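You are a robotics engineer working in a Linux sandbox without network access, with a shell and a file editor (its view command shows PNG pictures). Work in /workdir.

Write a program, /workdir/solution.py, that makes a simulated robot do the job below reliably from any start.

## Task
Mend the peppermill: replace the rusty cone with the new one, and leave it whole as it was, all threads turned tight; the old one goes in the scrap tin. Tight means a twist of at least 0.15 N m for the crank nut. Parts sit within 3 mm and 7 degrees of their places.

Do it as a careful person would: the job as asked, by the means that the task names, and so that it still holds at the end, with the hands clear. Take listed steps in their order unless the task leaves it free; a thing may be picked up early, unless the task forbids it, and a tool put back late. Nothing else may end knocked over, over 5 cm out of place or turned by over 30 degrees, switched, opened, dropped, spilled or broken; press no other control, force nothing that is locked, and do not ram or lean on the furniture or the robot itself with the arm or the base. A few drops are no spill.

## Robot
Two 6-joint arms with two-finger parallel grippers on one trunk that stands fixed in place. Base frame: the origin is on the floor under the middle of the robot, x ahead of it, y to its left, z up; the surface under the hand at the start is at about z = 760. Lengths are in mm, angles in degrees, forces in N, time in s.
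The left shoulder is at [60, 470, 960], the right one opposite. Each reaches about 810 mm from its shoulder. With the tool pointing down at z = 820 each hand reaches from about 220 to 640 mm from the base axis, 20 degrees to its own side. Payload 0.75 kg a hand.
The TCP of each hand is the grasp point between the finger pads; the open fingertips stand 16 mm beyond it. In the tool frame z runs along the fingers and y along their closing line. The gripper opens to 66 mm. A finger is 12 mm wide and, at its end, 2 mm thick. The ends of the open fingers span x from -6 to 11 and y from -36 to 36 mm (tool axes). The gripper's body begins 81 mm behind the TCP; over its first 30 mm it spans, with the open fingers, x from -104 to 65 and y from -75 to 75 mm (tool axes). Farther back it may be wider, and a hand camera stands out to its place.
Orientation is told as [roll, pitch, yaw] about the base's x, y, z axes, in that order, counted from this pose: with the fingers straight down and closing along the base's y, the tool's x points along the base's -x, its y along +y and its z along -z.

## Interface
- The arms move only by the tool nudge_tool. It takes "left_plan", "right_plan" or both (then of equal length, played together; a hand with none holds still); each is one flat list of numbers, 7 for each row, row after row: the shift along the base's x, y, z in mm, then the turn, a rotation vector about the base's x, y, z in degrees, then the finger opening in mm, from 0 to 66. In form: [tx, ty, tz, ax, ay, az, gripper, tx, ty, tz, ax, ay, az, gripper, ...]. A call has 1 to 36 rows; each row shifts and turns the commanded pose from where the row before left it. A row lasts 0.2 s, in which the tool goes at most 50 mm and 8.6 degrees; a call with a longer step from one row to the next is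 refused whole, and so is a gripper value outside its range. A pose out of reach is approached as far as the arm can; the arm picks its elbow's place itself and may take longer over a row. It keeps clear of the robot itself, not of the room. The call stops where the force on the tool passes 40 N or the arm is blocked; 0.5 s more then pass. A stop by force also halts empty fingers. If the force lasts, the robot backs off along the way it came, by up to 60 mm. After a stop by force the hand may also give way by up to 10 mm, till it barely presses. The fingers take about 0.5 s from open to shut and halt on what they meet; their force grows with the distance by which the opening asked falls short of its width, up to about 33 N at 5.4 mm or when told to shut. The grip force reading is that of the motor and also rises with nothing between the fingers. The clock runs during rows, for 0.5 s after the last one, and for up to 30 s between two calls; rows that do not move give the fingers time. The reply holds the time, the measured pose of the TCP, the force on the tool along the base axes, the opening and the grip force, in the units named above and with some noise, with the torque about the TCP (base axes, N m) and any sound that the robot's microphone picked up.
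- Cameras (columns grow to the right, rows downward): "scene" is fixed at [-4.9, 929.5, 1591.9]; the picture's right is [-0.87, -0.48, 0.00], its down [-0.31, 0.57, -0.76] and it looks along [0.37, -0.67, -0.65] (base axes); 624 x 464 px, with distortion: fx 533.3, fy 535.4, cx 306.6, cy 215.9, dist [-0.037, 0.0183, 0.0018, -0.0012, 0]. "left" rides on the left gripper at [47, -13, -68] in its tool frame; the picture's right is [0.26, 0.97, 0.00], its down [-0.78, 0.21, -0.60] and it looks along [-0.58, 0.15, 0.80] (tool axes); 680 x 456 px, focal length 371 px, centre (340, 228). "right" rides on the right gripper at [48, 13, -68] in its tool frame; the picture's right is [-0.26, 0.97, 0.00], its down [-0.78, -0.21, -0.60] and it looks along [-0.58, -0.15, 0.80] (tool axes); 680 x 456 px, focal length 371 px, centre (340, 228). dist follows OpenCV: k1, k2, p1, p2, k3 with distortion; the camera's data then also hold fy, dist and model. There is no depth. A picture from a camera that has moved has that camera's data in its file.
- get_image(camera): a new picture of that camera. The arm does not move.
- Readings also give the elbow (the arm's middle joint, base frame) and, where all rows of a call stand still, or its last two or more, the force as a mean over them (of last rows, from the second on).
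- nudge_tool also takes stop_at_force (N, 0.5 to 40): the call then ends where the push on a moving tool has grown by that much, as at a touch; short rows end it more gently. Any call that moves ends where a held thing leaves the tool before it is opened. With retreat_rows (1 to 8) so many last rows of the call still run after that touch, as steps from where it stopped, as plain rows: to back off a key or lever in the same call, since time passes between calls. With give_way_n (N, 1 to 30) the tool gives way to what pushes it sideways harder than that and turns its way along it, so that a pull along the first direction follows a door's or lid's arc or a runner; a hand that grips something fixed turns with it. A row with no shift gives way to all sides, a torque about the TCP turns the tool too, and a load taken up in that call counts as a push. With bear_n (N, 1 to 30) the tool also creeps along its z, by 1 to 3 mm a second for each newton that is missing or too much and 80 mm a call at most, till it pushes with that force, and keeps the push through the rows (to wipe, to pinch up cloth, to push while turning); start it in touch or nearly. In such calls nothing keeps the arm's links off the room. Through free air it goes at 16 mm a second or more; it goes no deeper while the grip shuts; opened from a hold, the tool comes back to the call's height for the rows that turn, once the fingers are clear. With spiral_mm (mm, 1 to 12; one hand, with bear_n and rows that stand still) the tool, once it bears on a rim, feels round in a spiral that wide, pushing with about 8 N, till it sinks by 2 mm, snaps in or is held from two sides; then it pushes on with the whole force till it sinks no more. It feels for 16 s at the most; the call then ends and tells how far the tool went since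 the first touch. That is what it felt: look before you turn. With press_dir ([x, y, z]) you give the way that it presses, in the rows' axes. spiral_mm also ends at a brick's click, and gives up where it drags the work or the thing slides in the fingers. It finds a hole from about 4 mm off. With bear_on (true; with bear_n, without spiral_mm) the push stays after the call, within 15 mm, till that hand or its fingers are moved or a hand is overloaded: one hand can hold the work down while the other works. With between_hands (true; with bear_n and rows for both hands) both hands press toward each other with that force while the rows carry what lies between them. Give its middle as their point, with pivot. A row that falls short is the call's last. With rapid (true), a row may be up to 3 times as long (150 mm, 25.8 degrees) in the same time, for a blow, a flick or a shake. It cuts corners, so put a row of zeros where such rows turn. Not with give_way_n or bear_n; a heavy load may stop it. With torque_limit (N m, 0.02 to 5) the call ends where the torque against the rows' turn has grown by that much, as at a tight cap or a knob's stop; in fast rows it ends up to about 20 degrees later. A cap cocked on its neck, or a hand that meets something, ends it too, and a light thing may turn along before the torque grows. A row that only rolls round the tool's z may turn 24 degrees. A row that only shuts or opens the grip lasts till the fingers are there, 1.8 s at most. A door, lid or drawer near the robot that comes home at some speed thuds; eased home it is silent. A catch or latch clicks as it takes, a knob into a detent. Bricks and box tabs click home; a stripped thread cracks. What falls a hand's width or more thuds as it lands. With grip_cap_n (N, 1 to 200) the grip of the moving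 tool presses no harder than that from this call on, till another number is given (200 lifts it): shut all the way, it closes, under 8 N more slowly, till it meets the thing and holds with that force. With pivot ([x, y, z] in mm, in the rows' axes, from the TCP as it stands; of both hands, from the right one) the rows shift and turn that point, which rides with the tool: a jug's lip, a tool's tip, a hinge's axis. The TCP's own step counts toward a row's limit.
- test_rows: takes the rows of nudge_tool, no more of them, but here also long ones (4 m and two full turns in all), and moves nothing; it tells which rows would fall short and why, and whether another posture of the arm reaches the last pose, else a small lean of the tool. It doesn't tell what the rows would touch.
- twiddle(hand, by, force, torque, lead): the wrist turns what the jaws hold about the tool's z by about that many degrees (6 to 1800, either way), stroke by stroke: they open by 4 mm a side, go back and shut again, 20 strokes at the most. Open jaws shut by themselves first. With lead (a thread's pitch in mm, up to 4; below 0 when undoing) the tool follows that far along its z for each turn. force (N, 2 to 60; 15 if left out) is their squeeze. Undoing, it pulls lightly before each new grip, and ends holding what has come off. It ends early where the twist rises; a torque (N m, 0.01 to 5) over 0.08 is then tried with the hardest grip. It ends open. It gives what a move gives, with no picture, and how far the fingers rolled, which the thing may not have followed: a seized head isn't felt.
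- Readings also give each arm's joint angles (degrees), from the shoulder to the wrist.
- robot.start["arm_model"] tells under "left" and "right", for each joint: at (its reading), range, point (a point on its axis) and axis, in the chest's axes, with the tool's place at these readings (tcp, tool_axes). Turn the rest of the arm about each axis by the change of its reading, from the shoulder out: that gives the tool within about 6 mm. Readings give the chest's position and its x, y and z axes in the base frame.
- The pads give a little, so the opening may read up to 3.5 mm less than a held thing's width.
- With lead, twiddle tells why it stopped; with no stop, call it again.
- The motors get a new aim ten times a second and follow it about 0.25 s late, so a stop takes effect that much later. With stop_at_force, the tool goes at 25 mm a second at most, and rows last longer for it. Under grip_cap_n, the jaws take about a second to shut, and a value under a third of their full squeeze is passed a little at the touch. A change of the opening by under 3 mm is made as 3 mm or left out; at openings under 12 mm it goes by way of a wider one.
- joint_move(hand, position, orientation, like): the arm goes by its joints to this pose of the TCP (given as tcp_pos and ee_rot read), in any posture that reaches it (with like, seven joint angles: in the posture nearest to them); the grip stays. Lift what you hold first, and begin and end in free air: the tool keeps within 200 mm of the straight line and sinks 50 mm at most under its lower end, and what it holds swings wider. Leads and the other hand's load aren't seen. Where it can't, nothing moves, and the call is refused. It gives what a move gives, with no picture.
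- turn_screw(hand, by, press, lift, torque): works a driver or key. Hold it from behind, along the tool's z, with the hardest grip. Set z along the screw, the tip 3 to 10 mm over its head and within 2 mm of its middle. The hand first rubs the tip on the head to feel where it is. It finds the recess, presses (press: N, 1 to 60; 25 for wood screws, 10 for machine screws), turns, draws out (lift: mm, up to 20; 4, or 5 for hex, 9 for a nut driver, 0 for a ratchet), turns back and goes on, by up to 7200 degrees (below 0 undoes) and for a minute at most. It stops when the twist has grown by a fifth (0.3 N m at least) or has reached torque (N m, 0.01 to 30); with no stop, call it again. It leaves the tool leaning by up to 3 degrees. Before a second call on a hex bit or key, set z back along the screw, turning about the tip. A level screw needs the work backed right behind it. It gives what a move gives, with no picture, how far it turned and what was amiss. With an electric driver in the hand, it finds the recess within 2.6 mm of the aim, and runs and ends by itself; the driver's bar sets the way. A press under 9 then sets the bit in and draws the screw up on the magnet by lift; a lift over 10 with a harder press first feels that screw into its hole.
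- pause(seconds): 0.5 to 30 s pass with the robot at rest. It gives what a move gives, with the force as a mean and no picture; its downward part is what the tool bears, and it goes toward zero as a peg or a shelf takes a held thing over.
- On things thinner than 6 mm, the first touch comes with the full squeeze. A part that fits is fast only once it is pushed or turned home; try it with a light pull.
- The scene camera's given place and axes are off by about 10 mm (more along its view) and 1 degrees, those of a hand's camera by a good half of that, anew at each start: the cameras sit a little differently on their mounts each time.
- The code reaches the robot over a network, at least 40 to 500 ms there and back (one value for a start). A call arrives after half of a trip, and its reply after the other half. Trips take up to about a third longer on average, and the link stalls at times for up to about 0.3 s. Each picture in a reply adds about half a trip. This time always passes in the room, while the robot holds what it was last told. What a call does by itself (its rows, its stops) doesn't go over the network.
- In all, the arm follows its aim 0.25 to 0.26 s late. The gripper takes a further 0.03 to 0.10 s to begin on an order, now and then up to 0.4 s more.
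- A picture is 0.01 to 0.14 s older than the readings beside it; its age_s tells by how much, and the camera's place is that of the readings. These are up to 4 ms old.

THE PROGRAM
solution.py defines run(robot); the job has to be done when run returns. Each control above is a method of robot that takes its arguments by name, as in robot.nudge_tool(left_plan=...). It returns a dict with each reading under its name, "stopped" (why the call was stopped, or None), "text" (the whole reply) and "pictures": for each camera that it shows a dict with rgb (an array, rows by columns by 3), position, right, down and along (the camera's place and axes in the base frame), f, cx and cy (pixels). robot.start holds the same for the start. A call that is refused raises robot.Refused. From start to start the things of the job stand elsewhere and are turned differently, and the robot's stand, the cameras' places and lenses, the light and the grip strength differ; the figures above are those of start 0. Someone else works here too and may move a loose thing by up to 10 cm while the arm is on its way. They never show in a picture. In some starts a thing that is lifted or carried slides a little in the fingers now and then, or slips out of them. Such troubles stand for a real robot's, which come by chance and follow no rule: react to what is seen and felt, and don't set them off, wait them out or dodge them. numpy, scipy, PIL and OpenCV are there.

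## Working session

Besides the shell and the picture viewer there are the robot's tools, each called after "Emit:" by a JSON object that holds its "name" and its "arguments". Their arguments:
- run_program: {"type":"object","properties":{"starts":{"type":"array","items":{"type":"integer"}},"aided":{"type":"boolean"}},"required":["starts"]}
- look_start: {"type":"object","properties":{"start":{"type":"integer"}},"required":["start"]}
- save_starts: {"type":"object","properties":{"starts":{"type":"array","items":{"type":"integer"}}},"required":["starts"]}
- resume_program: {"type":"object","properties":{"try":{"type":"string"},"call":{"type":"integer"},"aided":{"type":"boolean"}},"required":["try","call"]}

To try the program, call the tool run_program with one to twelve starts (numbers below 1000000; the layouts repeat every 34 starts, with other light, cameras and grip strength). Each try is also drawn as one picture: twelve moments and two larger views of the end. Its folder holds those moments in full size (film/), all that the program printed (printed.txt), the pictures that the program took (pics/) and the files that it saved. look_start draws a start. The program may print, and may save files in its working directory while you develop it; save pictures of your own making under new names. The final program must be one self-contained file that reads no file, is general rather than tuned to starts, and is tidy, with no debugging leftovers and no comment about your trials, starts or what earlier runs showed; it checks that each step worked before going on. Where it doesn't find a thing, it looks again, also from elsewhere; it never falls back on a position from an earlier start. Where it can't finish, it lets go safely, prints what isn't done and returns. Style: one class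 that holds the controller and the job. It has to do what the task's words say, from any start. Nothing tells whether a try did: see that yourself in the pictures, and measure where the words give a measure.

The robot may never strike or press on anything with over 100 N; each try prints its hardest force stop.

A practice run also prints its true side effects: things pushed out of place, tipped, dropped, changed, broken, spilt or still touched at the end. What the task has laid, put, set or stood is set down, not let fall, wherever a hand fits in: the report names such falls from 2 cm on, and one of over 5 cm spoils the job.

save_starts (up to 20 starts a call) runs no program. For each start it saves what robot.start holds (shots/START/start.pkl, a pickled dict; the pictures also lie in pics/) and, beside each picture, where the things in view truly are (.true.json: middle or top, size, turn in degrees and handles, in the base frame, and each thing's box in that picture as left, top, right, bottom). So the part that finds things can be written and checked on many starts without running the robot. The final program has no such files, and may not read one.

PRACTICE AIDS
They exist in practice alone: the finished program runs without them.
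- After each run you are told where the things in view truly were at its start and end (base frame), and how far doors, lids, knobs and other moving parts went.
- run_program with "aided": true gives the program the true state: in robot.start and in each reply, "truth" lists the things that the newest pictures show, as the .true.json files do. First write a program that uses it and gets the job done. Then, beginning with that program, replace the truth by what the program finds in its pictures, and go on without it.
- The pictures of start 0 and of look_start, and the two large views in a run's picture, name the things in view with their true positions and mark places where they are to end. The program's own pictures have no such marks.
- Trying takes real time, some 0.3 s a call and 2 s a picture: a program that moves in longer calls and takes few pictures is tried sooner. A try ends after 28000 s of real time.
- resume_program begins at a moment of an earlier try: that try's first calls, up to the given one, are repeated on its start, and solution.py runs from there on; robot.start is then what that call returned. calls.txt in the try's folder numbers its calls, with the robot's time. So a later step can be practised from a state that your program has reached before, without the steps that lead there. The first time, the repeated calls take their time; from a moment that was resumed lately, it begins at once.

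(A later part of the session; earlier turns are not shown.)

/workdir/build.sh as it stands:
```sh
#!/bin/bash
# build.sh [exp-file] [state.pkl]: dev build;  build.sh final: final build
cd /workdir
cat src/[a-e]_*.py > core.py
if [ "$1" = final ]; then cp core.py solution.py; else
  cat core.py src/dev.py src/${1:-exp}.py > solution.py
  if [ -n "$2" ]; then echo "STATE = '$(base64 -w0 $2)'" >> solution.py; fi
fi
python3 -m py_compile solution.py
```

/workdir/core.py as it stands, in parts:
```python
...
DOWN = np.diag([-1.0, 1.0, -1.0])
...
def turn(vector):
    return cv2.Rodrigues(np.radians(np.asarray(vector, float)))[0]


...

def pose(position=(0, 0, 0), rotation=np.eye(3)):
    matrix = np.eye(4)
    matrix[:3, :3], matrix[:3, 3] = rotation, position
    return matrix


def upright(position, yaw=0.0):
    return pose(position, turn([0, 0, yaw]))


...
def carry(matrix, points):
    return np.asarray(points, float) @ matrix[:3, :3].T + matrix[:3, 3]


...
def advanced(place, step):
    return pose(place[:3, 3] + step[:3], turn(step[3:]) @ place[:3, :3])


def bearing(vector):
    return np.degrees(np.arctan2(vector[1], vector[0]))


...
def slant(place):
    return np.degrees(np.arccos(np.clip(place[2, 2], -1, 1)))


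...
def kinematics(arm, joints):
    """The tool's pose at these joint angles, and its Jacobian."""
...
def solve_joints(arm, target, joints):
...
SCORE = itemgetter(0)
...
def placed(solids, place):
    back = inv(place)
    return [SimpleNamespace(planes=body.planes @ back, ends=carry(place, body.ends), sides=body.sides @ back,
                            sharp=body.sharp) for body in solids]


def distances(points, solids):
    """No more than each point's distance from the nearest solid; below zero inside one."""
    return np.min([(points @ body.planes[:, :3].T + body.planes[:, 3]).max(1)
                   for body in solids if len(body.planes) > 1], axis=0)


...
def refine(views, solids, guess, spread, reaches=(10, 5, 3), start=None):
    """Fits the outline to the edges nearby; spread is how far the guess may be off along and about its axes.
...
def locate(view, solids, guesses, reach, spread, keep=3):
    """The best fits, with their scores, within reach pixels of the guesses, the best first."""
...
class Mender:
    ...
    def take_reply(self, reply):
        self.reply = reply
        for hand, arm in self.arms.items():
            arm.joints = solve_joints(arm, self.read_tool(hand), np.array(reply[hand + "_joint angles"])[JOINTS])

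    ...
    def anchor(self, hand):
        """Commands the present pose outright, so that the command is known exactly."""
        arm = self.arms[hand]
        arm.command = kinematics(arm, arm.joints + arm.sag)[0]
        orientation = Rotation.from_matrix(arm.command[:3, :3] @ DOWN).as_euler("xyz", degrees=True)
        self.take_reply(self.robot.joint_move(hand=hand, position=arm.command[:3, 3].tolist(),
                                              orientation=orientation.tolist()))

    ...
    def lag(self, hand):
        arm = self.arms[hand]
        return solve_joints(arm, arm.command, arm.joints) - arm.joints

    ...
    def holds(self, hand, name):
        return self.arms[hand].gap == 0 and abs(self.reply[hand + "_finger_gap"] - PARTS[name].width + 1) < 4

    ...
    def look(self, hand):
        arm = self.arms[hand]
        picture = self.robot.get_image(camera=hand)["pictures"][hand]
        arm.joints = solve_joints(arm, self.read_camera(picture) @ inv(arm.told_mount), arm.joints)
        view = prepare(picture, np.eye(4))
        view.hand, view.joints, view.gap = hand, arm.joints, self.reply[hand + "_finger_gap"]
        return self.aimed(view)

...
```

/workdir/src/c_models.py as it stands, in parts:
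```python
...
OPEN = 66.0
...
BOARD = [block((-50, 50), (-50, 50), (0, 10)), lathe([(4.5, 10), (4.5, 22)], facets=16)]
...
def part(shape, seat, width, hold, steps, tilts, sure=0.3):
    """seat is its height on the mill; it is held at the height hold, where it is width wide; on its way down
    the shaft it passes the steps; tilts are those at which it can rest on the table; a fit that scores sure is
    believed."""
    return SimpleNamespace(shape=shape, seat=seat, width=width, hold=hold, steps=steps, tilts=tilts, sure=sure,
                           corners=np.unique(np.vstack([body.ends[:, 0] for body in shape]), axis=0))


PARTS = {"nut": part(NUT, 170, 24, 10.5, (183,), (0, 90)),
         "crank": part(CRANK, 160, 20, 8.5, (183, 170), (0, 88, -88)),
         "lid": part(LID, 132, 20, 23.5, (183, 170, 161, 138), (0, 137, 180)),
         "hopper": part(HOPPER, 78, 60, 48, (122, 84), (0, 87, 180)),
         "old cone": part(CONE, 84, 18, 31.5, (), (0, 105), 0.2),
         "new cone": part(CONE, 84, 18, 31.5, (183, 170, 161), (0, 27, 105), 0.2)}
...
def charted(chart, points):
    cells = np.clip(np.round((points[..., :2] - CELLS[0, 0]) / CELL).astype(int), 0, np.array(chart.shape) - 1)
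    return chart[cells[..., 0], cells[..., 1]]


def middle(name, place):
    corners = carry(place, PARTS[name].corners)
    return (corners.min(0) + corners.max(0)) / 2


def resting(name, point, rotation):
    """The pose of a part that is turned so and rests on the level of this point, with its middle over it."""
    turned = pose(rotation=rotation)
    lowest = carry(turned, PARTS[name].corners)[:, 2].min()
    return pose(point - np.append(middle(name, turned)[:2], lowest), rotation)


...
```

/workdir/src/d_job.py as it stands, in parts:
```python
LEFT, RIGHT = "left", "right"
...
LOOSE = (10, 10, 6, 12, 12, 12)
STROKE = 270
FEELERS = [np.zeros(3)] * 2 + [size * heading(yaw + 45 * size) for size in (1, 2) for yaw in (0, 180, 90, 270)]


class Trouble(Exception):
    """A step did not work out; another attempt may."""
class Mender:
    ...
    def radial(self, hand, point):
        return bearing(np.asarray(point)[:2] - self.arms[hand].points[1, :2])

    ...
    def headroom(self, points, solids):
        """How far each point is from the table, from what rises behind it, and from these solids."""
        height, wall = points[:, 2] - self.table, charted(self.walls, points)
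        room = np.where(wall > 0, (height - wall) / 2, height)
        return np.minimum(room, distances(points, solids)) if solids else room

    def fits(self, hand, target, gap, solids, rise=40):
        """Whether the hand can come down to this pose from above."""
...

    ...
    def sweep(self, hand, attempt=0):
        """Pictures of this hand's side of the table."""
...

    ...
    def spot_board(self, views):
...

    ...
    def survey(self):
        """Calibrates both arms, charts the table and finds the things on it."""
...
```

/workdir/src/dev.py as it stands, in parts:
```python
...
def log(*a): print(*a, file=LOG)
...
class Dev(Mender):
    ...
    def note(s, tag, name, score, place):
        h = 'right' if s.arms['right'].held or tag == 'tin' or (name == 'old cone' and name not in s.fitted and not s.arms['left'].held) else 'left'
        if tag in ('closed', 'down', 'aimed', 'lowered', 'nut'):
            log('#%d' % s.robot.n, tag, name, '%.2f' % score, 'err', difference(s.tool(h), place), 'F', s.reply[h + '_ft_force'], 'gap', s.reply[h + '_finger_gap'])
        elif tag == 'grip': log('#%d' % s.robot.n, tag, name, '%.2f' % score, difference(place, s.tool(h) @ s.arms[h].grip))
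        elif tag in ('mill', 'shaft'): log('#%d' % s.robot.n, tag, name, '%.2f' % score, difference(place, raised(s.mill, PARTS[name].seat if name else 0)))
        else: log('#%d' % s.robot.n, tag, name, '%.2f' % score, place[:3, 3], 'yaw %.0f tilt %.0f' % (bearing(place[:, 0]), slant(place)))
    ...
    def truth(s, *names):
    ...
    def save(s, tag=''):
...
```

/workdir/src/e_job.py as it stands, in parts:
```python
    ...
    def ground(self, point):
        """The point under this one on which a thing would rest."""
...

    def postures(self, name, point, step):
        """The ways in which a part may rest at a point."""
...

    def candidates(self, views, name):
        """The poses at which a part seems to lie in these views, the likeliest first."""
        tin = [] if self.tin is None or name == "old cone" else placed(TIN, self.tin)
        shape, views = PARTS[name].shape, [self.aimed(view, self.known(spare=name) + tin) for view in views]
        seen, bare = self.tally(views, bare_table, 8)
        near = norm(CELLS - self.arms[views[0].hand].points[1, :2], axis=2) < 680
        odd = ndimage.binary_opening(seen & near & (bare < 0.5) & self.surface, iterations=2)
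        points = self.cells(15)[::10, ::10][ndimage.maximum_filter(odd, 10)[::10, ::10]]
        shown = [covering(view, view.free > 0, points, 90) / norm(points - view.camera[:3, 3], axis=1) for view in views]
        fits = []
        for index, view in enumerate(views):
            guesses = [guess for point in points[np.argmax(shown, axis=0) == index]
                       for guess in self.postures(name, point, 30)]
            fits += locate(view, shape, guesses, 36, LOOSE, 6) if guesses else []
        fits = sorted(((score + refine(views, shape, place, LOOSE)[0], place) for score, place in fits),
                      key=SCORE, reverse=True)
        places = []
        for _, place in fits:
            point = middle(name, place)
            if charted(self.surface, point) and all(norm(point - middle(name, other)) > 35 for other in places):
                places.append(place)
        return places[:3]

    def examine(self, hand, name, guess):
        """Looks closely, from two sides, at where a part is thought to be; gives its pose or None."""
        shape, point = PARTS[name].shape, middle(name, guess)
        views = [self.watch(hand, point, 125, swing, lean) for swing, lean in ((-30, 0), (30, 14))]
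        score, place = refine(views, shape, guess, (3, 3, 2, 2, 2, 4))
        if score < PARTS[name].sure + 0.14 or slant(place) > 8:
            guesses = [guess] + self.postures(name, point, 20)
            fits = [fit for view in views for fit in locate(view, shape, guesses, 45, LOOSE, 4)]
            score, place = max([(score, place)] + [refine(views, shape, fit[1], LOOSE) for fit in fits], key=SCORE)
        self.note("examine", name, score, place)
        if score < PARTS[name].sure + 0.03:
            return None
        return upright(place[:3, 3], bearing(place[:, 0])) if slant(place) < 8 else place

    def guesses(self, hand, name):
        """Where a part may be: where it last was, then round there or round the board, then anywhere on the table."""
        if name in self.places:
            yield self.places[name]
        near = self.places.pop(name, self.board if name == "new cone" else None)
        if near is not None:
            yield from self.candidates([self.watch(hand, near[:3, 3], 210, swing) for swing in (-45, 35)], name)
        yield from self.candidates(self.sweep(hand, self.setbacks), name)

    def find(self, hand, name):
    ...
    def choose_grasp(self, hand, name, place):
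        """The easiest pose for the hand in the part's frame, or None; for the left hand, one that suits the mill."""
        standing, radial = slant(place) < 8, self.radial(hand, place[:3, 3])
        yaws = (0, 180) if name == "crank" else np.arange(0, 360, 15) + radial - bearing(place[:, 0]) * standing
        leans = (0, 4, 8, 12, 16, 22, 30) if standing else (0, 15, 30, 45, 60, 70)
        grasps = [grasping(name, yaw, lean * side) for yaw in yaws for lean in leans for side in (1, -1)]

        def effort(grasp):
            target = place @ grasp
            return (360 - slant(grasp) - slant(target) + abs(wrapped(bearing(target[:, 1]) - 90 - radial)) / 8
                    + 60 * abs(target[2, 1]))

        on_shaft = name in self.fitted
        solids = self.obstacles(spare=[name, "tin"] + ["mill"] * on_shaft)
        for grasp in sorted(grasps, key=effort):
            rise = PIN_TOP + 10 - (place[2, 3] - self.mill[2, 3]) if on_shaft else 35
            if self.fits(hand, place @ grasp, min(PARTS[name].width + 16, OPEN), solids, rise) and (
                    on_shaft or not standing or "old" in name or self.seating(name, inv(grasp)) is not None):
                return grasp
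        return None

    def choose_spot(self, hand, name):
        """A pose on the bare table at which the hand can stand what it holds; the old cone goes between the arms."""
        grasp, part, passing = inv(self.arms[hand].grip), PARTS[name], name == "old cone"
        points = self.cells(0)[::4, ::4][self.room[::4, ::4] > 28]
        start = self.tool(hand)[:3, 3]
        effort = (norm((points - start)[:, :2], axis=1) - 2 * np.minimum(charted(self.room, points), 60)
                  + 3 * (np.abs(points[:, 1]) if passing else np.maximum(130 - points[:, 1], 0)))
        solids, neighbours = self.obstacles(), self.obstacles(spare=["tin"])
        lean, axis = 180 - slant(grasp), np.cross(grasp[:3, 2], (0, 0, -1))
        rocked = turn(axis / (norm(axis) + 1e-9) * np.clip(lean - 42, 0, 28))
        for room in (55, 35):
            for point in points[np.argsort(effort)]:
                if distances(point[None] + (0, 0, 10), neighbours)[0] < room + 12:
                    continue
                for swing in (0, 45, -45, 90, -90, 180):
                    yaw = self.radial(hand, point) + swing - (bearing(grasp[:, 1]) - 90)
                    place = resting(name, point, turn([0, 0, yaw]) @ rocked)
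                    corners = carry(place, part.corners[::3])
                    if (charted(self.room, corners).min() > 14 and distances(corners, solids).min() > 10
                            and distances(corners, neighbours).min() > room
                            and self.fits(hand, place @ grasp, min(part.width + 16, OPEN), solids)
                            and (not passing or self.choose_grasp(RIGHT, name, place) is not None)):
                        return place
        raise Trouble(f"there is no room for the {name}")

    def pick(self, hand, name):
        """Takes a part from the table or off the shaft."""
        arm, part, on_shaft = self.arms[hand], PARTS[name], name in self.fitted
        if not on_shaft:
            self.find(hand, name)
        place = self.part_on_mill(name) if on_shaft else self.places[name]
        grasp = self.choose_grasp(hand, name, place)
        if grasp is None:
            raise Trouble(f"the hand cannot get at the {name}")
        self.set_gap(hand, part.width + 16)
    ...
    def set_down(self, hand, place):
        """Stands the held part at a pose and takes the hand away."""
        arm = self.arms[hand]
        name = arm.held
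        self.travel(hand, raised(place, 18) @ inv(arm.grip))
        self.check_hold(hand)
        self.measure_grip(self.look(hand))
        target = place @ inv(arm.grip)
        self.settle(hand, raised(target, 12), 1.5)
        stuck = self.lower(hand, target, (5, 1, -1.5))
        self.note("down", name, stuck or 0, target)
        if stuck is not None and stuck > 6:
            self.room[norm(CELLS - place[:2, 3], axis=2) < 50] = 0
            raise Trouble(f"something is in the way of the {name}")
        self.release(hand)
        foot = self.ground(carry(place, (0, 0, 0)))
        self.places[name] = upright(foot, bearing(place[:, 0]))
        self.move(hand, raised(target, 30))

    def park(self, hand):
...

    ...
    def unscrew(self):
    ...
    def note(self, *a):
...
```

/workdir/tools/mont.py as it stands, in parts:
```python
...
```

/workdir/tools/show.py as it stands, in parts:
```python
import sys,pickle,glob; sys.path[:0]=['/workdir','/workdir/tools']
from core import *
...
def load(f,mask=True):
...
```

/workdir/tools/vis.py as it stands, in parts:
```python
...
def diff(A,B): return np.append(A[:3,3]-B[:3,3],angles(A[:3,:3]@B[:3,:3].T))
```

```bash
cd /workdir; python3 - <<'E'
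s=open('src/e_job.py').read()
s=s.replace('''    def candidates(self''','''    def rests(self, name, place):
        """Whether a part at this pose neither sinks into the table or the board nor floats over them."""
        board = [] if self.board is None else placed(BOARD[:1], self.board)
        return -5 < self.headroom(carry(place, PARTS[name].corners), board).min() < 14

    def candidates(self''')
s=s.replace('''        fits = sorted(((score + refine(views, shape, place, LOOSE)[0], place) for score, place in fits),
                      key=SCORE, reverse=True)
        places = []
        for _, place in fits:
            point = middle(name, place)
            if charted(self.surface, point) and all(norm(point - middle(name, other)) > 35 for other in places):
                places.append(place)
        return places[:3]
''','''        fits = [(score, *refine(views, shape, place, LOOSE)) for score, place in fits]
        places = []
        for _, _, place in sorted(fits, key=lambda fit: -fit[0] - fit[1]):
            point = middle(name, place)
            if (charted(self.surface, point) and self.rests(name, place)
                    and all(norm(point - middle(name, other)) > 35 for other in places)):
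                places.append(place)
        return places[:3]
''')
i=s.index("        score, place = refine(views, shape, guess, (3, 3, 2, 2, 2, 4))");j=s.index("    def guesses(")
s=s[:i]+'''        fits, sure = [refine(views, shape, guess, (3, 3, 2, 2, 2, 6))], PARTS[name].sure
        if fits[0][0] < sure + 0.14 or slant(guess) > 8:
            guesses = [guess] + self.postures(name, point, 20)
            fits += [refine(views, shape, place, LOOSE) for view in views
                     for _, place in locate(view, shape, guesses, 45, LOOSE, 4)]
        for score, place in sorted(fits, key=SCORE, reverse=True):
            self.note("examine", name, score, place)
            if score < sure + 0.02:
                break
            if self.rests(name, place):
                return upright(place[:3, 3], bearing(place[:, 0])) if slant(place) < 8 else place
        return None

'''+s[j:]
s=s.replace("        yield from self.candidates(self.sweep(hand, self.setbacks), name)\n","""        views = self.sweep(hand, self.setbacks)
        if hand == LEFT:
            self.spot_board(views)
        yield from self.candidates(views, name)
""")
s=s.replace("else (0, 15, 30, 45, 60, 70)\n","else (0, 15, 30, 45, 60, 70, 90, 105)\n")
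s=s.replace("""                    + 60 * abs(target[2, 1]))
""","""                    + 60 * abs(target[2, 1]) + 200 * (slant(grasp) < 180 - STEEPEST))
""")
i=s.index("        lean, axis = 180 - slant(grasp)");j=s.index("    def pick(self")
s=s[:i]+'''        lean, axis = 180 - slant(grasp), np.cross(grasp[:3, 2], (0, 0, -1))
        tilt = np.clip(lean - 42, 0, 28) if lean < STEEPEST + 5 else max(part.tilts, key=lambda tilt: -abs(tilt - lean))
        rocked = turn(axis / (norm(axis) + 1e-9) * tilt)

        def suits(place, room):
            corners = carry(place, part.corners[::3])
            if (charted(self.room, corners).min() < 14 or distances(corners, solids).min() < 10
                    or distances(corners, neighbours).min() < room
                    or not self.fits(hand, place @ grasp, min(part.width + 16, OPEN), solids)):
                return False
            if tilt < 30 and not passing:
                return True
            again = self.choose_grasp(RIGHT if passing and tilt < 30 else hand, name, place)
            return again is not None and slant(again) > 180 - STEEPEST

        for room in (55, 35):
            for point in points[np.argsort(effort)]:
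                if distances(point[None] + (0, 0, 10), neighbours)[0] > room + 12:
                    for swing in (0, 45, -45, 90, -90, 135, -135, 180):
                        yaw = self.radial(hand, point) + swing - (bearing(grasp[:, 1]) - 90)
                        place = resting(name, point, turn([0, 0, yaw]) @ rocked)
                        if suits(place, room):
                            return place
        raise Trouble(f"there is no room for the {name}")

'''+s[j:]
s=s.replace("""        foot = self.ground(carry(place, (0, 0, 0)))
        self.places[name] = upright(foot, bearing(place[:, 0]))
""","""        self.places[name] = upright(self.ground(place[:3, 3]), bearing(place[:, 0])) if slant(place) < 30 else place
""")
open('src/e_job.py','w').write(s)
s=open('src/d_job.py').read()
s=s.replace("STROKE = 270\n","STROKE = 270\nSTEEPEST = 72\n")
open('src/d_job.py','w').write(s)
E
cat > src/exp.py <<'E'
def exp(m, L):
    m.survey()
    m.truth('brass hopper', 'new cone'); log('mill', m.mill[:3, 3])
    m.find(L, 'new cone'); m.save('found')
    while slant(m.places['new cone']) > 8:
        m.pick(L, 'new cone'); t = time.process_time(); m.park(L); log('%.1fs' % (time.process_time() - t)); m.find(L, 'new cone'); m.truth('new cone'); m.save('stood')
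    m.unscrew(); m.save('unscrewed')
    for n in ('nut', 'crank', 'lid', 'hopper', 'old cone'):
        m.pick(L, n); m.park(L); m.save(n + ' off')
E
./build.sh && echo built
```

```text
built
```

Emit:
{"name": "run_program", "arguments": {"starts": [5,11], "aided": true}}

```text
start 5: the program ran to its end; ended at 515 s after 316 calls; force stops 0; side effects: sm crank is still touched; picture: runs/017_start5/film.png
truly, at the start (base frame, mm): peppermill middle [389.0, 73.0, 851.0], turned -91.0 degrees; new cone middle [366.0, 365.0, 774.0], turned -82.0 degrees; brass hopper middle [395.0, 73.0, 868.0], turned -91.0 degrees; hopper lid middle [395.0, 73.0, 906.0], turned -91.0 degrees; mill crank middle [395.0, 39.0, 938.0], turned -91.0 degrees; crank nut middle [395.0, 73.0, 940.0], turned -91.0 degrees; scrap top [465.0, -162.0, 764.0], turned -102.0 degrees; scrap tin middle [465.0, -162.0, 772.0], turned -102.0 degrees; spares board middle [458.0, 363.0, 771.0], turned -80.0 degrees
truly, at the end (base frame, mm): peppermill middle [386.0, 87.0, 851.0], turned -81.0 degrees; new cone middle [302.0, 362.0, 779.0], turned 124.0 degrees; brass hopper middle [392.0, 89.0, 868.0], turned -81.0 degrees; hopper lid middle [392.0, 88.0, 906.0], turned -81.0 degrees; mill crank middle [398.0, 51.0, 963.0], turned -81.0 degrees; crank nut middle [515.0, 150.0, 770.0], turned 54.0 degrees; scrap tin middle [465.0, -162.0, 772.0], turned -102.0 degrees; peppermill leaflet middle [712.0, 140.0, 893.0], turned -87.0 degrees; spares board middle [458.0, 363.0, 771.0], turned -80.0 degrees
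EXC

start 11: the program ran to its end; ended at 542 s after 263 calls; force stops 0; side effects: sm crank is still touched; picture: runs/017_start11/film.png
truly, at the start (base frame, mm): peppermill middle [424.0, 123.0, 851.0], turned -70.0 degrees; new cone middle [466.0, 423.0, 784.0], turned -118.0 degrees; brass hopper middle [430.0, 126.0, 868.0], turned -70.0 degrees; hopper lid middle [430.0, 126.0, 906.0], turned -70.0 degrees; mill crank middle [442.0, 94.0, 938.0], turned -70.0 degrees; crank nut middle [430.0, 126.0, 940.0], turned -70.0 degrees; scrap top [484.0, -143.0, 764.0], turned -109.0 degrees; spares board middle [490.0, 364.0, 771.0], turned -67.0 degrees; scrap tin middle [484.0, -143.0, 772.0], turned -109.0 degrees
truly, at the end (base frame, mm): peppermill middle [406.0, 136.0, 851.0], turned -54.0 degrees; new cone middle [451.0, 498.0, 779.0], turned -61.0 degrees; brass hopper middle [411.0, 139.0, 868.0], turned -55.0 degrees; hopper lid middle [411.0, 140.0, 906.0], turned -55.0 degrees; mill crank middle [432.0, 111.0, 965.0], turned -54.0 degrees; crank nut middle [534.0, 209.0, 770.0], turned 127.0 degrees; scrap top [484.0, -143.0, 764.0], turned -109.0 degrees; spares board middle [490.0, 364.0, 771.0], turned -67.0 degrees; scrap tin middle [484.0, -143.0, 772.0], turned -109.0 degrees; peppermill leaflet middle [767.0, 141.0, 893.0], turned -92.0 degrees
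EXC
```

```bash
cd /workdir; for d in $(ls -d runs/* | tail -2); do echo "== $d"; cat $d/log.txt | cut -c1-140; done
```

```text
== runs/017_start11
     truth brass hopper [430 126 868] y-70 t0; new cone [466 423 784] y-118 t27;
mill [446.9 141.4 759.6]
#48 examine new cone 0.38 [476.2 433.9 765.8] yaw -82 tilt 26
== saved 48 found
#53 examine new cone 0.39 [475.9 433.9 765.9] yaw -168 tilt 25
#56 hover new cone 0.29 [475.5 434.4 766.6] yaw -167 tilt 26
#67 closed new cone 0.00 err [ 0.3  0.6  1.  -0.1  0.1  0.6] F [2.6, -0.5, 0.5] gap 17.2
#69 grip new cone 0.49 [-0.2  0.7  0.8 -0.3 -4.2 -6. ]
#71 grip new cone 0.42 [ 0.   0.   0.2  0.1 -0.1 -0.4]
#75 down new cone 0.00 err [ 1.  -1.2  0.8 -0.  -0.3 -0. ] F [0.0, -0.7, 10.5] gap 17.2
0.2s
#83 examine new cone 0.34 [454.5 515.3 758.8] yaw -2 tilt 1
     truth new cone [451 498 779] y-61 t0;
== saved 83 stood
#86 mill  0.70 [-0.4  0.5  0.1  0.1  0.2 -0.1]
#97 mill  0.58 [-1.1 -1.  -0.4 -0.1 -0.2 -0. ]
#97 shaft nut 0.49 [ 0.1  0.1  0.2  0.2 -0.5 -0. ]
#101 nut  0.24 err [-0.1  0.1 -0.9 -0.1  0.5 -0.5] F [-0.6, 0.2, 0.3] gap 21.3
#107 mill  0.54 [-2.4 -1.1 -0.  -0.2 -0.2  1.3]
#107 shaft nut 0.42 [0.4 0.1 0.6 0.5 0.3 0. ]
#115 nut  0.58 err [-0.9  1.  -1.5  0.5  0.1  0.3] F [6.7, -4.2, 3.4] gap 21.6
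#121 mill  0.41 [-3.5  2.1 -0.  -0.2 -0.2  0.9]
#121 shaft nut 0.42 [ 0.2 -0.1  0.8  1.2 -0.1  0. ]
#126 nut  0.76 err [ 0.   1.1  0.3  0.2 -0.1  0. ] F [-5.0, 4.0, 0.4] gap 21.3
#132 mill  0.51 [ 0.2  0.8  0.2 -0.3 -0.3  3.8]
#132 shaft nut 0.44 [ 0.2 -0.1  1.   1.  -0.  -0. ]
#140 nut  1.02 err [-0.5  0.7  3.2 -0.1  0.1 -0. ] F [5.5, -5.3, 1.7] gap 21.6
#146 mill  0.40 [-4.4  2.2 -0.1 -0.1  0.   1. ]
#146 shaft nut 0.45 [ 0.1 -0.1  2.2  0.2 -0.4 -0. ]
#152 nut  2.24 err [ 0.6  0.3  0.   0.3 -0.2 -0.3] F [-1.0, 1.6, -0.4] gap 21.3
#158 mill  0.41 [-0.   0.2 -0.1 -0.1 -0.   0.7]
#158 shaft nut 0.48 [ 0.2 -0.1  3.4  0.9 -0.1  0. ]
#166 nut  3.35 err [-0.8  0.8 -0.6 -0.1  0.1  0.1] F [6.8, -6.4, 2.0] gap 21.3
#172 mill  0.43 [-3.8  3.4 -0.  -0.1 -0.   1.3]
#172 shaft nut 0.49 [ 0.2 -0.1  4.   0.8 -0.1 -0. ]
#177 nut  4.02 err [-0.3  1.1  0.3 -0.3 -0.2 -0.2] F [3.6, -3.2, -0.9] gap 21.3
#183 mill  0.51 [-2.4  1.1  0.3 -0.3 -0.3  3.8]
#183 shaft nut 0.44 [ 0.3 -0.1  4.5  0.5  0.2  0. ]
#188 nut  4.47 err [-0.2  0.8 -0.4  0.  -0.2 -0.3] F [-1.7, 1.1, -0.2] gap 21.3
#194 mill  0.61 [-0.9  1.2 -0.3 -0.1 -0.3  2.1]
#194 shaft nut 0.48 [ 0.3  0.   5.5  0.4  0.  -0. ]
#201 nut  5.51 err [ 0.6  0.5  1.   0.1 -0.1 -0. ] F [2.4, -2.1, 2.1] gap 21.3
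#207 mill  0.53 [ 0.3 -0.4 -0.1 -0.2 -0.3  0.4]
#207 shaft nut 0.46 [ 0.5 -0.1  5.3  0.4  0.3 -0. ]
#213 nut  5.29 err [ 1.1  0.5  0.2  0.2 -0.2  0.1] F [-3.8, 3.6, 0.8] gap 21.3
== saved 218 unscrewed
#221 mill  0.78 [ 2.9  0.3  0.6  0.  -0.  -0.1]
#232 closed nut 0.00 err [-0.3  0.4 -1.2  0.2  0.2  0. ] F [2.6, -2.3, 0.5] gap 21.3
#234 mill  0.62 [-0.2  0.2  0.1 -0.  -0.   0.1]
#236 grip nut 0.67 [ 0.1  0.1 -1.   0.8  0.4 -0. ]
#238 grip nut 0.61 [ 0.1  0.  -0.1  0.3 -0.3 -0. ]
#242 down nut 0.00 err [-0.8  0.4 -2.   0.1  0.2 -0. ] F [-9.4, 4.4, 4.0] gap 21.3
== saved 245 nut off
#248 mill  0.71 [ 0.3 -0.2 -0.2 -0.  -0.  -0.1]
#259 closed crank 0.00 err [-0.1  0.2 -1.5 -0.1  0.2  0. ] F [0.3, -0.6, 0.2] gap 19.2
#261 mill  0.58 [ 0.2 -0.1 -0.1 -0.1 -0.   0.2]
#263 grip crank 0.57 [-0.   0.4 -0.   8.3  5.1  0. ]
Traceback (most recent call last):
  File "solution.py", line 1362, in run
    try: exp(m, 'left')
         ~~~^^^^^^^^^^^
  File "solution.py", line 1374, in exp
    m.pick(L, n); m.park(L); m.save(n + ' off')
                  ~~~~~~^^^
  File "solution.py", line 1210, in park
    self.set_down(hand, self.choose_spot(hand, self.arms[hand].held))
                        ~~~~~~~~~~~~~~~~^^^^^^^^^^^^^^^^^^^^^^^^^^^^
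  File "solution.py", line 1125, in choose_spot
    raise Trouble(f"there is no room for the {name}")
<run_path>.Trouble: there is no room for the crank

== runs/017_start5
     truth brass hopper [395  73 868] y-91 t0; new cone [366 365 774] y-82 t105;
mill [382.7  67.8 757.7]
#48 examine new cone 0.31 [371.8 362.6 777.1] yaw -81 tilt 102
== saved 48 found
#53 examine new cone 0.33 [372.4 361.7 774.9] yaw -83 tilt 101
#56 hover new cone 0.24 [372.1 361.9 776.2] yaw -82 tilt 102
#67 closed new cone 0.00 err [ 0.2 -0.9  1.  -0.2 -0.4 -0.2] F [1.7, -0.3, -0.1] gap 17.0
#69 grip new cone 0.33 [  1.6  -3.9   2.   -1.4 -14.4  -3.4]
#71 grip new cone 0.29 [-1.   2.1 -6.1 -2.8 -8.3 -2.5]
#79 down new cone 0.00 err [-3.   0.9 -1.8  0.1  0.7  0.1] F [-4.9, 2.3, 2.4] gap 17.0
1.2s
#87 examine new cone 0.31 [279.1 396.8 780. ] yaw 1 tilt 109
     truth new cone [289 382 774] y-4 t106;
== saved 87 stood
#92 examine new cone 0.32 [278.3 397.  780.3] yaw -6 tilt 109
#95 hover new cone 0.32 [277.6 396.1 780.3] yaw -7 tilt 109
#104 closed new cone 0.00 err [ 1.1 -0.5  0.5  0.2 -0.1 -0.1] F [-1.7, 0.9, -0.7] gap 17.0
#106 grip new cone 0.38 [  1.6   5.3  -3.6 -12.3  -8.2  -4. ]
#108 grip new cone 0.40 [ 0.1 -0.1 -0.1 -0.1 -0.  -0.6]
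#112 down new cone 0.00 err [-0.4  1.4  1.1  0.6  0.1  0.2] F [-6.9, 4.3, 12.2] gap 17.2
0.3s
#121 examine new cone 0.24 [292.8 358.3 758.2] yaw 160 tilt 3
     truth new cone [302 362 779] y124 t0;
== saved 121 stood
#124 mill  0.71 [-0.7  0.1 -0.3  0.1  0.1  0. ]
#135 mill  0.61 [ 0.8  1.4 -0.2 -0.  -0.   0.1]
#135 shaft nut 0.48 [ 0.2  0.   0.8 -0.4  0.2 -0. ]
#143 nut  0.78 err [ 0.2  0.3  1.7 -0.1 -0.2  0. ] F [1.2, -2.1, -1.1] gap 22.8
#149 mill  0.58 [-0.7  2.6  0.  -0.1 -0.   5.5]
#149 shaft nut 0.53 [ 0.2 -0.   1.6  0.   0.3  0. ]
#157 nut  1.57 err [-0.6 -1.3 -0.7 -0.  -0.3 -0.1] F [-1.6, 1.9, 0.8] gap 22.8
#163 mill  0.60 [ 0.5  0.2 -0.  -0.3 -0.2  0.6]
#163 shaft nut 0.50 [ 0.3 -0.4  2.3  0.   0.3 -0. ]
#171 nut  2.33 err [ 0.8 -1.6  1.3 -0.3 -0.4  0. ] F [-5.9, 8.1, -0.2] gap 23.0
#177 mill  0.63 [-0.6 -0.5 -0.  -0.4 -0.   0.6]
#177 shaft nut 0.51 [ 0.3 -0.7  3.3 -0.3  0.3 -0. ]
#181 nut  3.28 err [-0.9 -0.7  1.4  0.3  0.  -0. ] F [-2.4, 2.9, 0.8] gap 23.0
#187 mill  0.64 [ 0.3  1.1  0.2 -0.5  0.1  1.4]
#187 shaft nut 0.52 [ 0.5 -0.6  4.4  0.3  0.5 -0. ]
#194 nut  4.42 err [-0.4 -1.7 -0.3 -0.   0.   0.1] F [5.2, -6.6, 2.8] gap 23.0
#200 mill  0.63 [-0.3 -0.7  0.  -0.5  0.   0.1]
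#200 shaft nut 0.49 [ 0.4 -0.7  4.8  0.3  0.4 -0. ]
#206 nut  4.75 err [-0.3 -0.3 -0.8  0.2 -0.4 -0.3] F [3.0, -5.0, 0.0] gap 23.0
#212 mill  0.62 [-0.4  1.1 -0.1 -0.4 -0.2  0. ]
#212 shaft nut 0.50 [ 0.3 -0.6  5.3  0.1  0.5  0. ]
#220 nut  5.29 err [-1.1 -1.9  0.7 -0.3  0.5  0.2] F [1.4, -3.1, 0.6] gap 22.8
#226 mill  0.62 [-0.3 -0.7  0.1 -0.5  0.1  0.2]
#226 shaft nut 0.49 [ 0.4 -0.6  6.2  0.3  0.6  0. ]
#234 nut  6.23 err [-2.2 -0.9 -3.9  0.1  0.  -0.2] F [2.5, -4.2, 1.4] gap 22.8
#240 mill  0.63 [-0.1  1.5 -0.  -0.5 -0.   1.4]
#240 shaft nut 0.47 [ 0.4 -0.6  6.9  0.1  0.6 -0. ]
#247 nut  6.95 err [-1.9  0.2  0.4 -0.   0.3 -0.1] F [-3.0, 2.0, -0.2] gap 22.8
#253 mill  0.63 [-0.5  0.5 -0.1 -0.3  0.1  0.3]
#253 shaft nut 0.49 [ 0.5 -0.5  6.8  0.1  0.2  0.1]
#261 nut  6.78 err [-0.9 -0.9  1.9 -0.  -0.2 -0.1] F [1.2, -0.6, -0.4] gap 22.8
== saved 266 unscrewed
#269 mill  0.72 [-0.9 -1.   0.5 -0.2  0.  -0.1]
#280 closed nut 0.00 err [-1.2  1.3  0.6  0.4  0.3  0.1] F [1.3, -0.2, 0.4] gap 22.4
#282 mill  0.70 [-0.3 -0.4 -0.2 -0.2  0.1 -0. ]
#284 grip nut 0.56 [ 0.7 -1.  -0.  -0.4  0.5  0.1]
#286 grip nut 0.54 [ 0.2 -0.2 -0.2 -0.  -1.4  0. ]
#291 down nut 0.00 err [ 1.5 -1.1 -0.1 -0.3 -0.4  0.1] F [-4.1, 3.3, 1.3] gap 22.4
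== saved 294 nut off
#297 mill  0.74 [-0.4 -0.3 -0.1 -0.1  0.  -0. ]
#312 closed crank 0.00 err [-0.3  0.7  0.2  0.2  0.4  0.2] F [-3.8, 5.3, -0.6] gap 19.4
#314 mill  0.67 [-0.2  0.3 -0.3  0.  -0.1  0.3]
#316 grip crank 0.49 [-0.1 -0.9  1.  10.4  1.4  0.3]
Traceback (most recent call last):
  File "solution.py", line 1362, in run
    try: exp(m, 'left')
         ~~~^^^^^^^^^^^
  File "solution.py", line 1374, in exp
    m.pick(L, n); m.park(L); m.save(n + ' off')
                  ~~~~~~^^^
  File "solution.py", line 1210, in park
    self.set_down(hand, self.choose_spot(hand, self.arms[hand].held))
                        ~~~~~~~~~~~~~~~~^^^^^^^^^^^^^^^^^^^^^^^^^^^^
  File "solution.py", line 1125, in choose_spot
    raise Trouble(f"there is no room for the {name}")
<run_path>.Trouble: there is no room for the crank
```

```bash
cd /workdir; cat > tools/replay.py <<'E'
import sys; sys.path.insert(0,'/workdir/tools')
from show import *
def replay(d,s,hand='left'):
    m=Mender(SimpleNamespace(start=pickle.load(open(f'/workdir/shots/{s%34}/start.pkl','rb'))));A=m.arms[hand];out=[];cmd=None
    for n,k,a,r in pickle.load(open(d+'/calls.pkl','rb')):
        if k=='get_image':continue
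        m.take_reply(r)
        if k=='joint_move' and a['hand']==hand: cmd=pose(a['position'],Rotation.from_euler('xyz',a['orientation'],degrees=True).as_matrix()@DOWN)
        elif hand+'_plan' in a:
            for row in np.reshape(a[hand+'_plan'],(-1,7)): cmd=advanced(cmd,row[:6])
        else: continue
        T,J=kinematics(A,A.joints);qc=solve_joints(A,cmd,A.joints);Jm=J.copy();Jm[:3]=np.degrees(J[:3])/1000
        out.append(SimpleNamespace(n=n,q=A.joints.copy(),qc=qc,lag=qc-A.joints,tau=Jm.T@np.append(r[hand+'_ft_force'],r[hand+'_moment']),T=T,J=J,r=r,t=r['t'],gap=r[hand+'_finger_gap']))
    return out
E
cat > /tmp/y.py <<'E'
import sys; sys.path.insert(0,'/workdir/tools')
from replay import *
for d,s in (('runs/017_start11',11),('runs/017_start5',5),('runs/016_start4',4)):
    R=replay(d,s);L=np.array([r.lag for r in R]);T=np.array([r.tau for r in R]);Q=np.array([r.q for r in R]);rad=np.array([norm(r.T[:2,3]-[60,470]) for r in R])/500
    print(d,len(R));mv=np.diff(Q,axis=0,prepend=Q[:1])
    for j in range(6):
        X=np.stack([T[:,j],np.ones(len(R)),rad-1],1);c=np.linalg.lstsq(X,L[:,j],rcond=None)[0];e=L[:,j]-X@c;big=np.abs(mv[:,j])>.5
        net=(L[:,j]-X[:,1:]@c[1:])*np.sign(mv[:,j])
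        print(' j%d'%j,'deg/Nm %.3f sag %.2f slope %.2f res %.3f'%(*c,e.std()),'play',np.percentile(net[big],[10,50,90]))
R=replay('runs/017_start11',11)
for a,b in zip(R,R[1:]):
    if 107<=b.n<=121 or 132<b.n<141: print(b.n,'%.1f'%(b.t-a.t),'dq',(b.q-a.q)[:5],'dcmd',(b.qc-a.qc)[:5],'lag',b.lag[:3],'dp',(b.T-a.T)[:3,3].round(1))
E
python3 /tmp/y.py
```

```text
runs/017_start11 206
 j0 deg/Nm -0.352 sag 0.08 slope 0.07 res 0.231 play [0.04 0.3  0.42]
 j1 deg/Nm -0.222 sag -0.38 slope 0.71 res 0.485 play [-0.02  0.57  1.04]
 j2 deg/Nm -0.087 sag -1.24 slope -2.46 res 0.491 play [-0.43  0.22  0.8 ]
 j3 deg/Nm -0.047 sag 0.04 slope 0.21 res 0.173 play [-0.19  0.08  0.23]
 j4 deg/Nm -0.059 sag -0.06 slope 0.25 res 0.471 play [-0.71 -0.03  0.49]
 j5 deg/Nm -2.992 sag 0.13 slope -0.21 res 0.278 play [0.   0.38 0.75]
runs/017_start5 252
 j0 deg/Nm -0.084 sag -0.26 slope -0.95 res 0.274 play [-0.    0.28  0.63]
 j1 deg/Nm -0.020 sag -1.09 slope -1.30 res 0.583 play [-0.18  0.36  1.08]
 j2 deg/Nm -0.125 sag 0.38 slope 0.98 res 0.504 play [-0.36  0.27  1.06]
 j3 deg/Nm 0.040 sag -0.02 slope 0.03 res 0.170 play [-0.15  0.08  0.33]
 j4 deg/Nm -0.036 sag -1.03 slope -1.77 res 0.461 play [-0.61 -0.05  0.49]
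 j5 deg/Nm -2.451 sag 0.02 slope -0.57 res 0.287 play [-0.18  0.25  0.63]
runs/016_start4 45
 j0 deg/Nm -0.272 sag 0.05 slope -0.35 res 0.264 play [0.14 0.28 0.5 ]
 j1 deg/Nm -0.322 sag -0.51 slope -0.01 res 0.527 play [-0.63  0.42  0.9 ]
 j2 deg/Nm -0.200 sag -1.16 slope -1.72 res 0.322 play [-0.47  0.26  0.71]
 j3 deg/Nm 0.185 sag 0.16 slope 0.22 res 0.274 play [-0.1   0.19  0.41]
 j4 deg/Nm 0.051 sag 0.30 slope 0.77 res 0.251 play [-0.19  0.18  0.44]
 j5 deg/Nm -2.265 sag -0.31 slope -1.41 res 0.430 play [-0.04  0.27  0.69]
108 2.1 dq [ 0.18 -0.15  0.08 -0.    0.64] dcmd [ 0.26 -0.43  0.    0.    0.15] lag [ 0.29 -1.23 -1.88] dp [-3.   0.5  1. ]
109 1.3 dq [ 0.05 -0.23 -0.14  0.57 -0.61] dcmd [-0.   -0.26  0.    0.38 -0.53] lag [ 0.24 -1.26 -1.74] dp [ 0.5 -3.6  2.9]
110 1.3 dq [ 0.02 -0.46  0.36 -0.49 -0.26] dcmd [-0.   -0.    0.   -0.49  0.39] lag [ 0.21 -0.8  -2.1 ] dp [0.6 1.5 2. ]
111 1.3 dq [ 0.05 -0.02 -0.01 -0.07  0.38] dcmd [-0.    1.14  0.   -0.05  0.11] lag [ 0.17  0.37 -2.09] dp [-1.1  0.7  0.2]
112 1.4 dq [-0.    0.29 -0.07 -0.27  0.01] dcmd [-0.    0.33  0.   -0.12 -0.26] lag [ 0.17  0.4  -2.02] dp [ 0.8  0.6 -2.3]
113 1.3 dq [ 0.06  0.22  0.1   0.   -0.18] dcmd [-0.    0.08  0.    0.2  -0.19] lag [ 0.11  0.27 -2.12] dp [-0.2 -0.5 -2.4]
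114 1.1 dq [ 0.01  0.09 -0.17  0.    0.36] dcmd [-0.07 -0.52  0.4  -0.08  0.12] lag [ 0.03 -0.34 -1.55] dp [-0.5  0.3  0.1]
115 1.5 dq [-0.01 -0.05  0.05 -0.    0.  ] dcmd [-0.  0. -0.  0.  0.] lag [ 0.04 -0.29 -1.6 ] dp [-0.1  0.2  0.2]
116 3.8 dq [-0.32 -0.11 -0.03  0.25  0.86] dcmd [-0.03 -0.03 -0.09  0.06  0.12] lag [ 0.33 -0.2  -1.66] dp [-0.8  3.2  1.3]
117 1.0 dq [ 0.   -0.02  0.03  0.01  0.1 ] dcmd [-0.29 -0.04 -0.06  0.19  1.1 ] lag [ 0.04 -0.23 -1.75] dp [-0.4  0.3  0. ]
118 1.6 dq [-0.03  0.02 -0.02  0.21  0.36] dcmd [ 0.  0. -0. -0.  0.] lag [ 0.07 -0.25 -1.74] dp [-1.2  0.4 -0. ]
119 8.1 dq [ 0.32  0.04 -0.18  0.06 -1.45] dcmd [ 0.47  0.03 -0.27 -0.05 -0.97] lag [ 0.22 -0.27 -1.84] dp [ 2.3 -5.9  0.4]
120 1.4 dq [ 0.04 -0.01  0.06 -0.18 -0.12] dcmd [ 0.01  0.   -0.01 -0.01 -0.04] lag [ 0.18 -0.26 -1.9 ] dp [ 0.3  0.1 -0.3]
133 2.0 dq [ 0.    0.01  0.3  -0.07 -0.07] dcmd [-0.57 -0.95  1.12 -0.09 -0.38] lag [-0.29 -1.24 -0.8 ] dp [-0.6  0.8 -1.6]
134 1.3 dq [-0.01 -0.27  1.15  0.01 -0.46] dcmd [-0.   -0.35  0.84 -0.18 -0.36] lag [-0.27 -1.31 -1.11] dp [-2.3  2.1 -3.6]
135 1.3 dq [-0.04 -0.09  0.01 -0.    0.09] dcmd [-0.   -0.   -0.93 -0.03  0.38] lag [-0.23 -1.23 -2.05] dp [-0.   0.5  0.7]
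136 1.3 dq [-0.04 -0.12 -0.55  0.06  0.19] dcmd [ 0.   -0.   -0.3   0.25 -0.02] lag [-0.2  -1.11 -1.81] dp [ 1.3 -1.   3.9]
137 1.4 dq [-0.01 -0.04 -0.01 -0.    0.19] dcmd [ 0.   -0.    0.    0.09  0.3 ] lag [-0.18 -1.06 -1.8 ] dp [-0.4  0.5  0.4]
138 1.3 dq [ 0.01 -0.09  0.13  0.07 -0.12] dcmd [ 0.   -0.    0.    0.12 -0.23] lag [-0.19 -0.98 -1.93] dp [-0.3 -0.2  0.1]
139 1.1 dq [ 0.03 -0.01 -0.02  0.07  0.1 ] dcmd [ 0.16  0.31  0.28 -0.08  0.08] lag [-0.06 -0.66 -1.63] dp [-0.5 -0.2  0.2]
140 1.6 dq [-0.09  0.01 -0.05  0.07  0.12] dcmd [ 0.  0. -0.  0.  0.] lag [ 0.02 -0.67 -1.58] dp [0.2 0.5 0.2]
```

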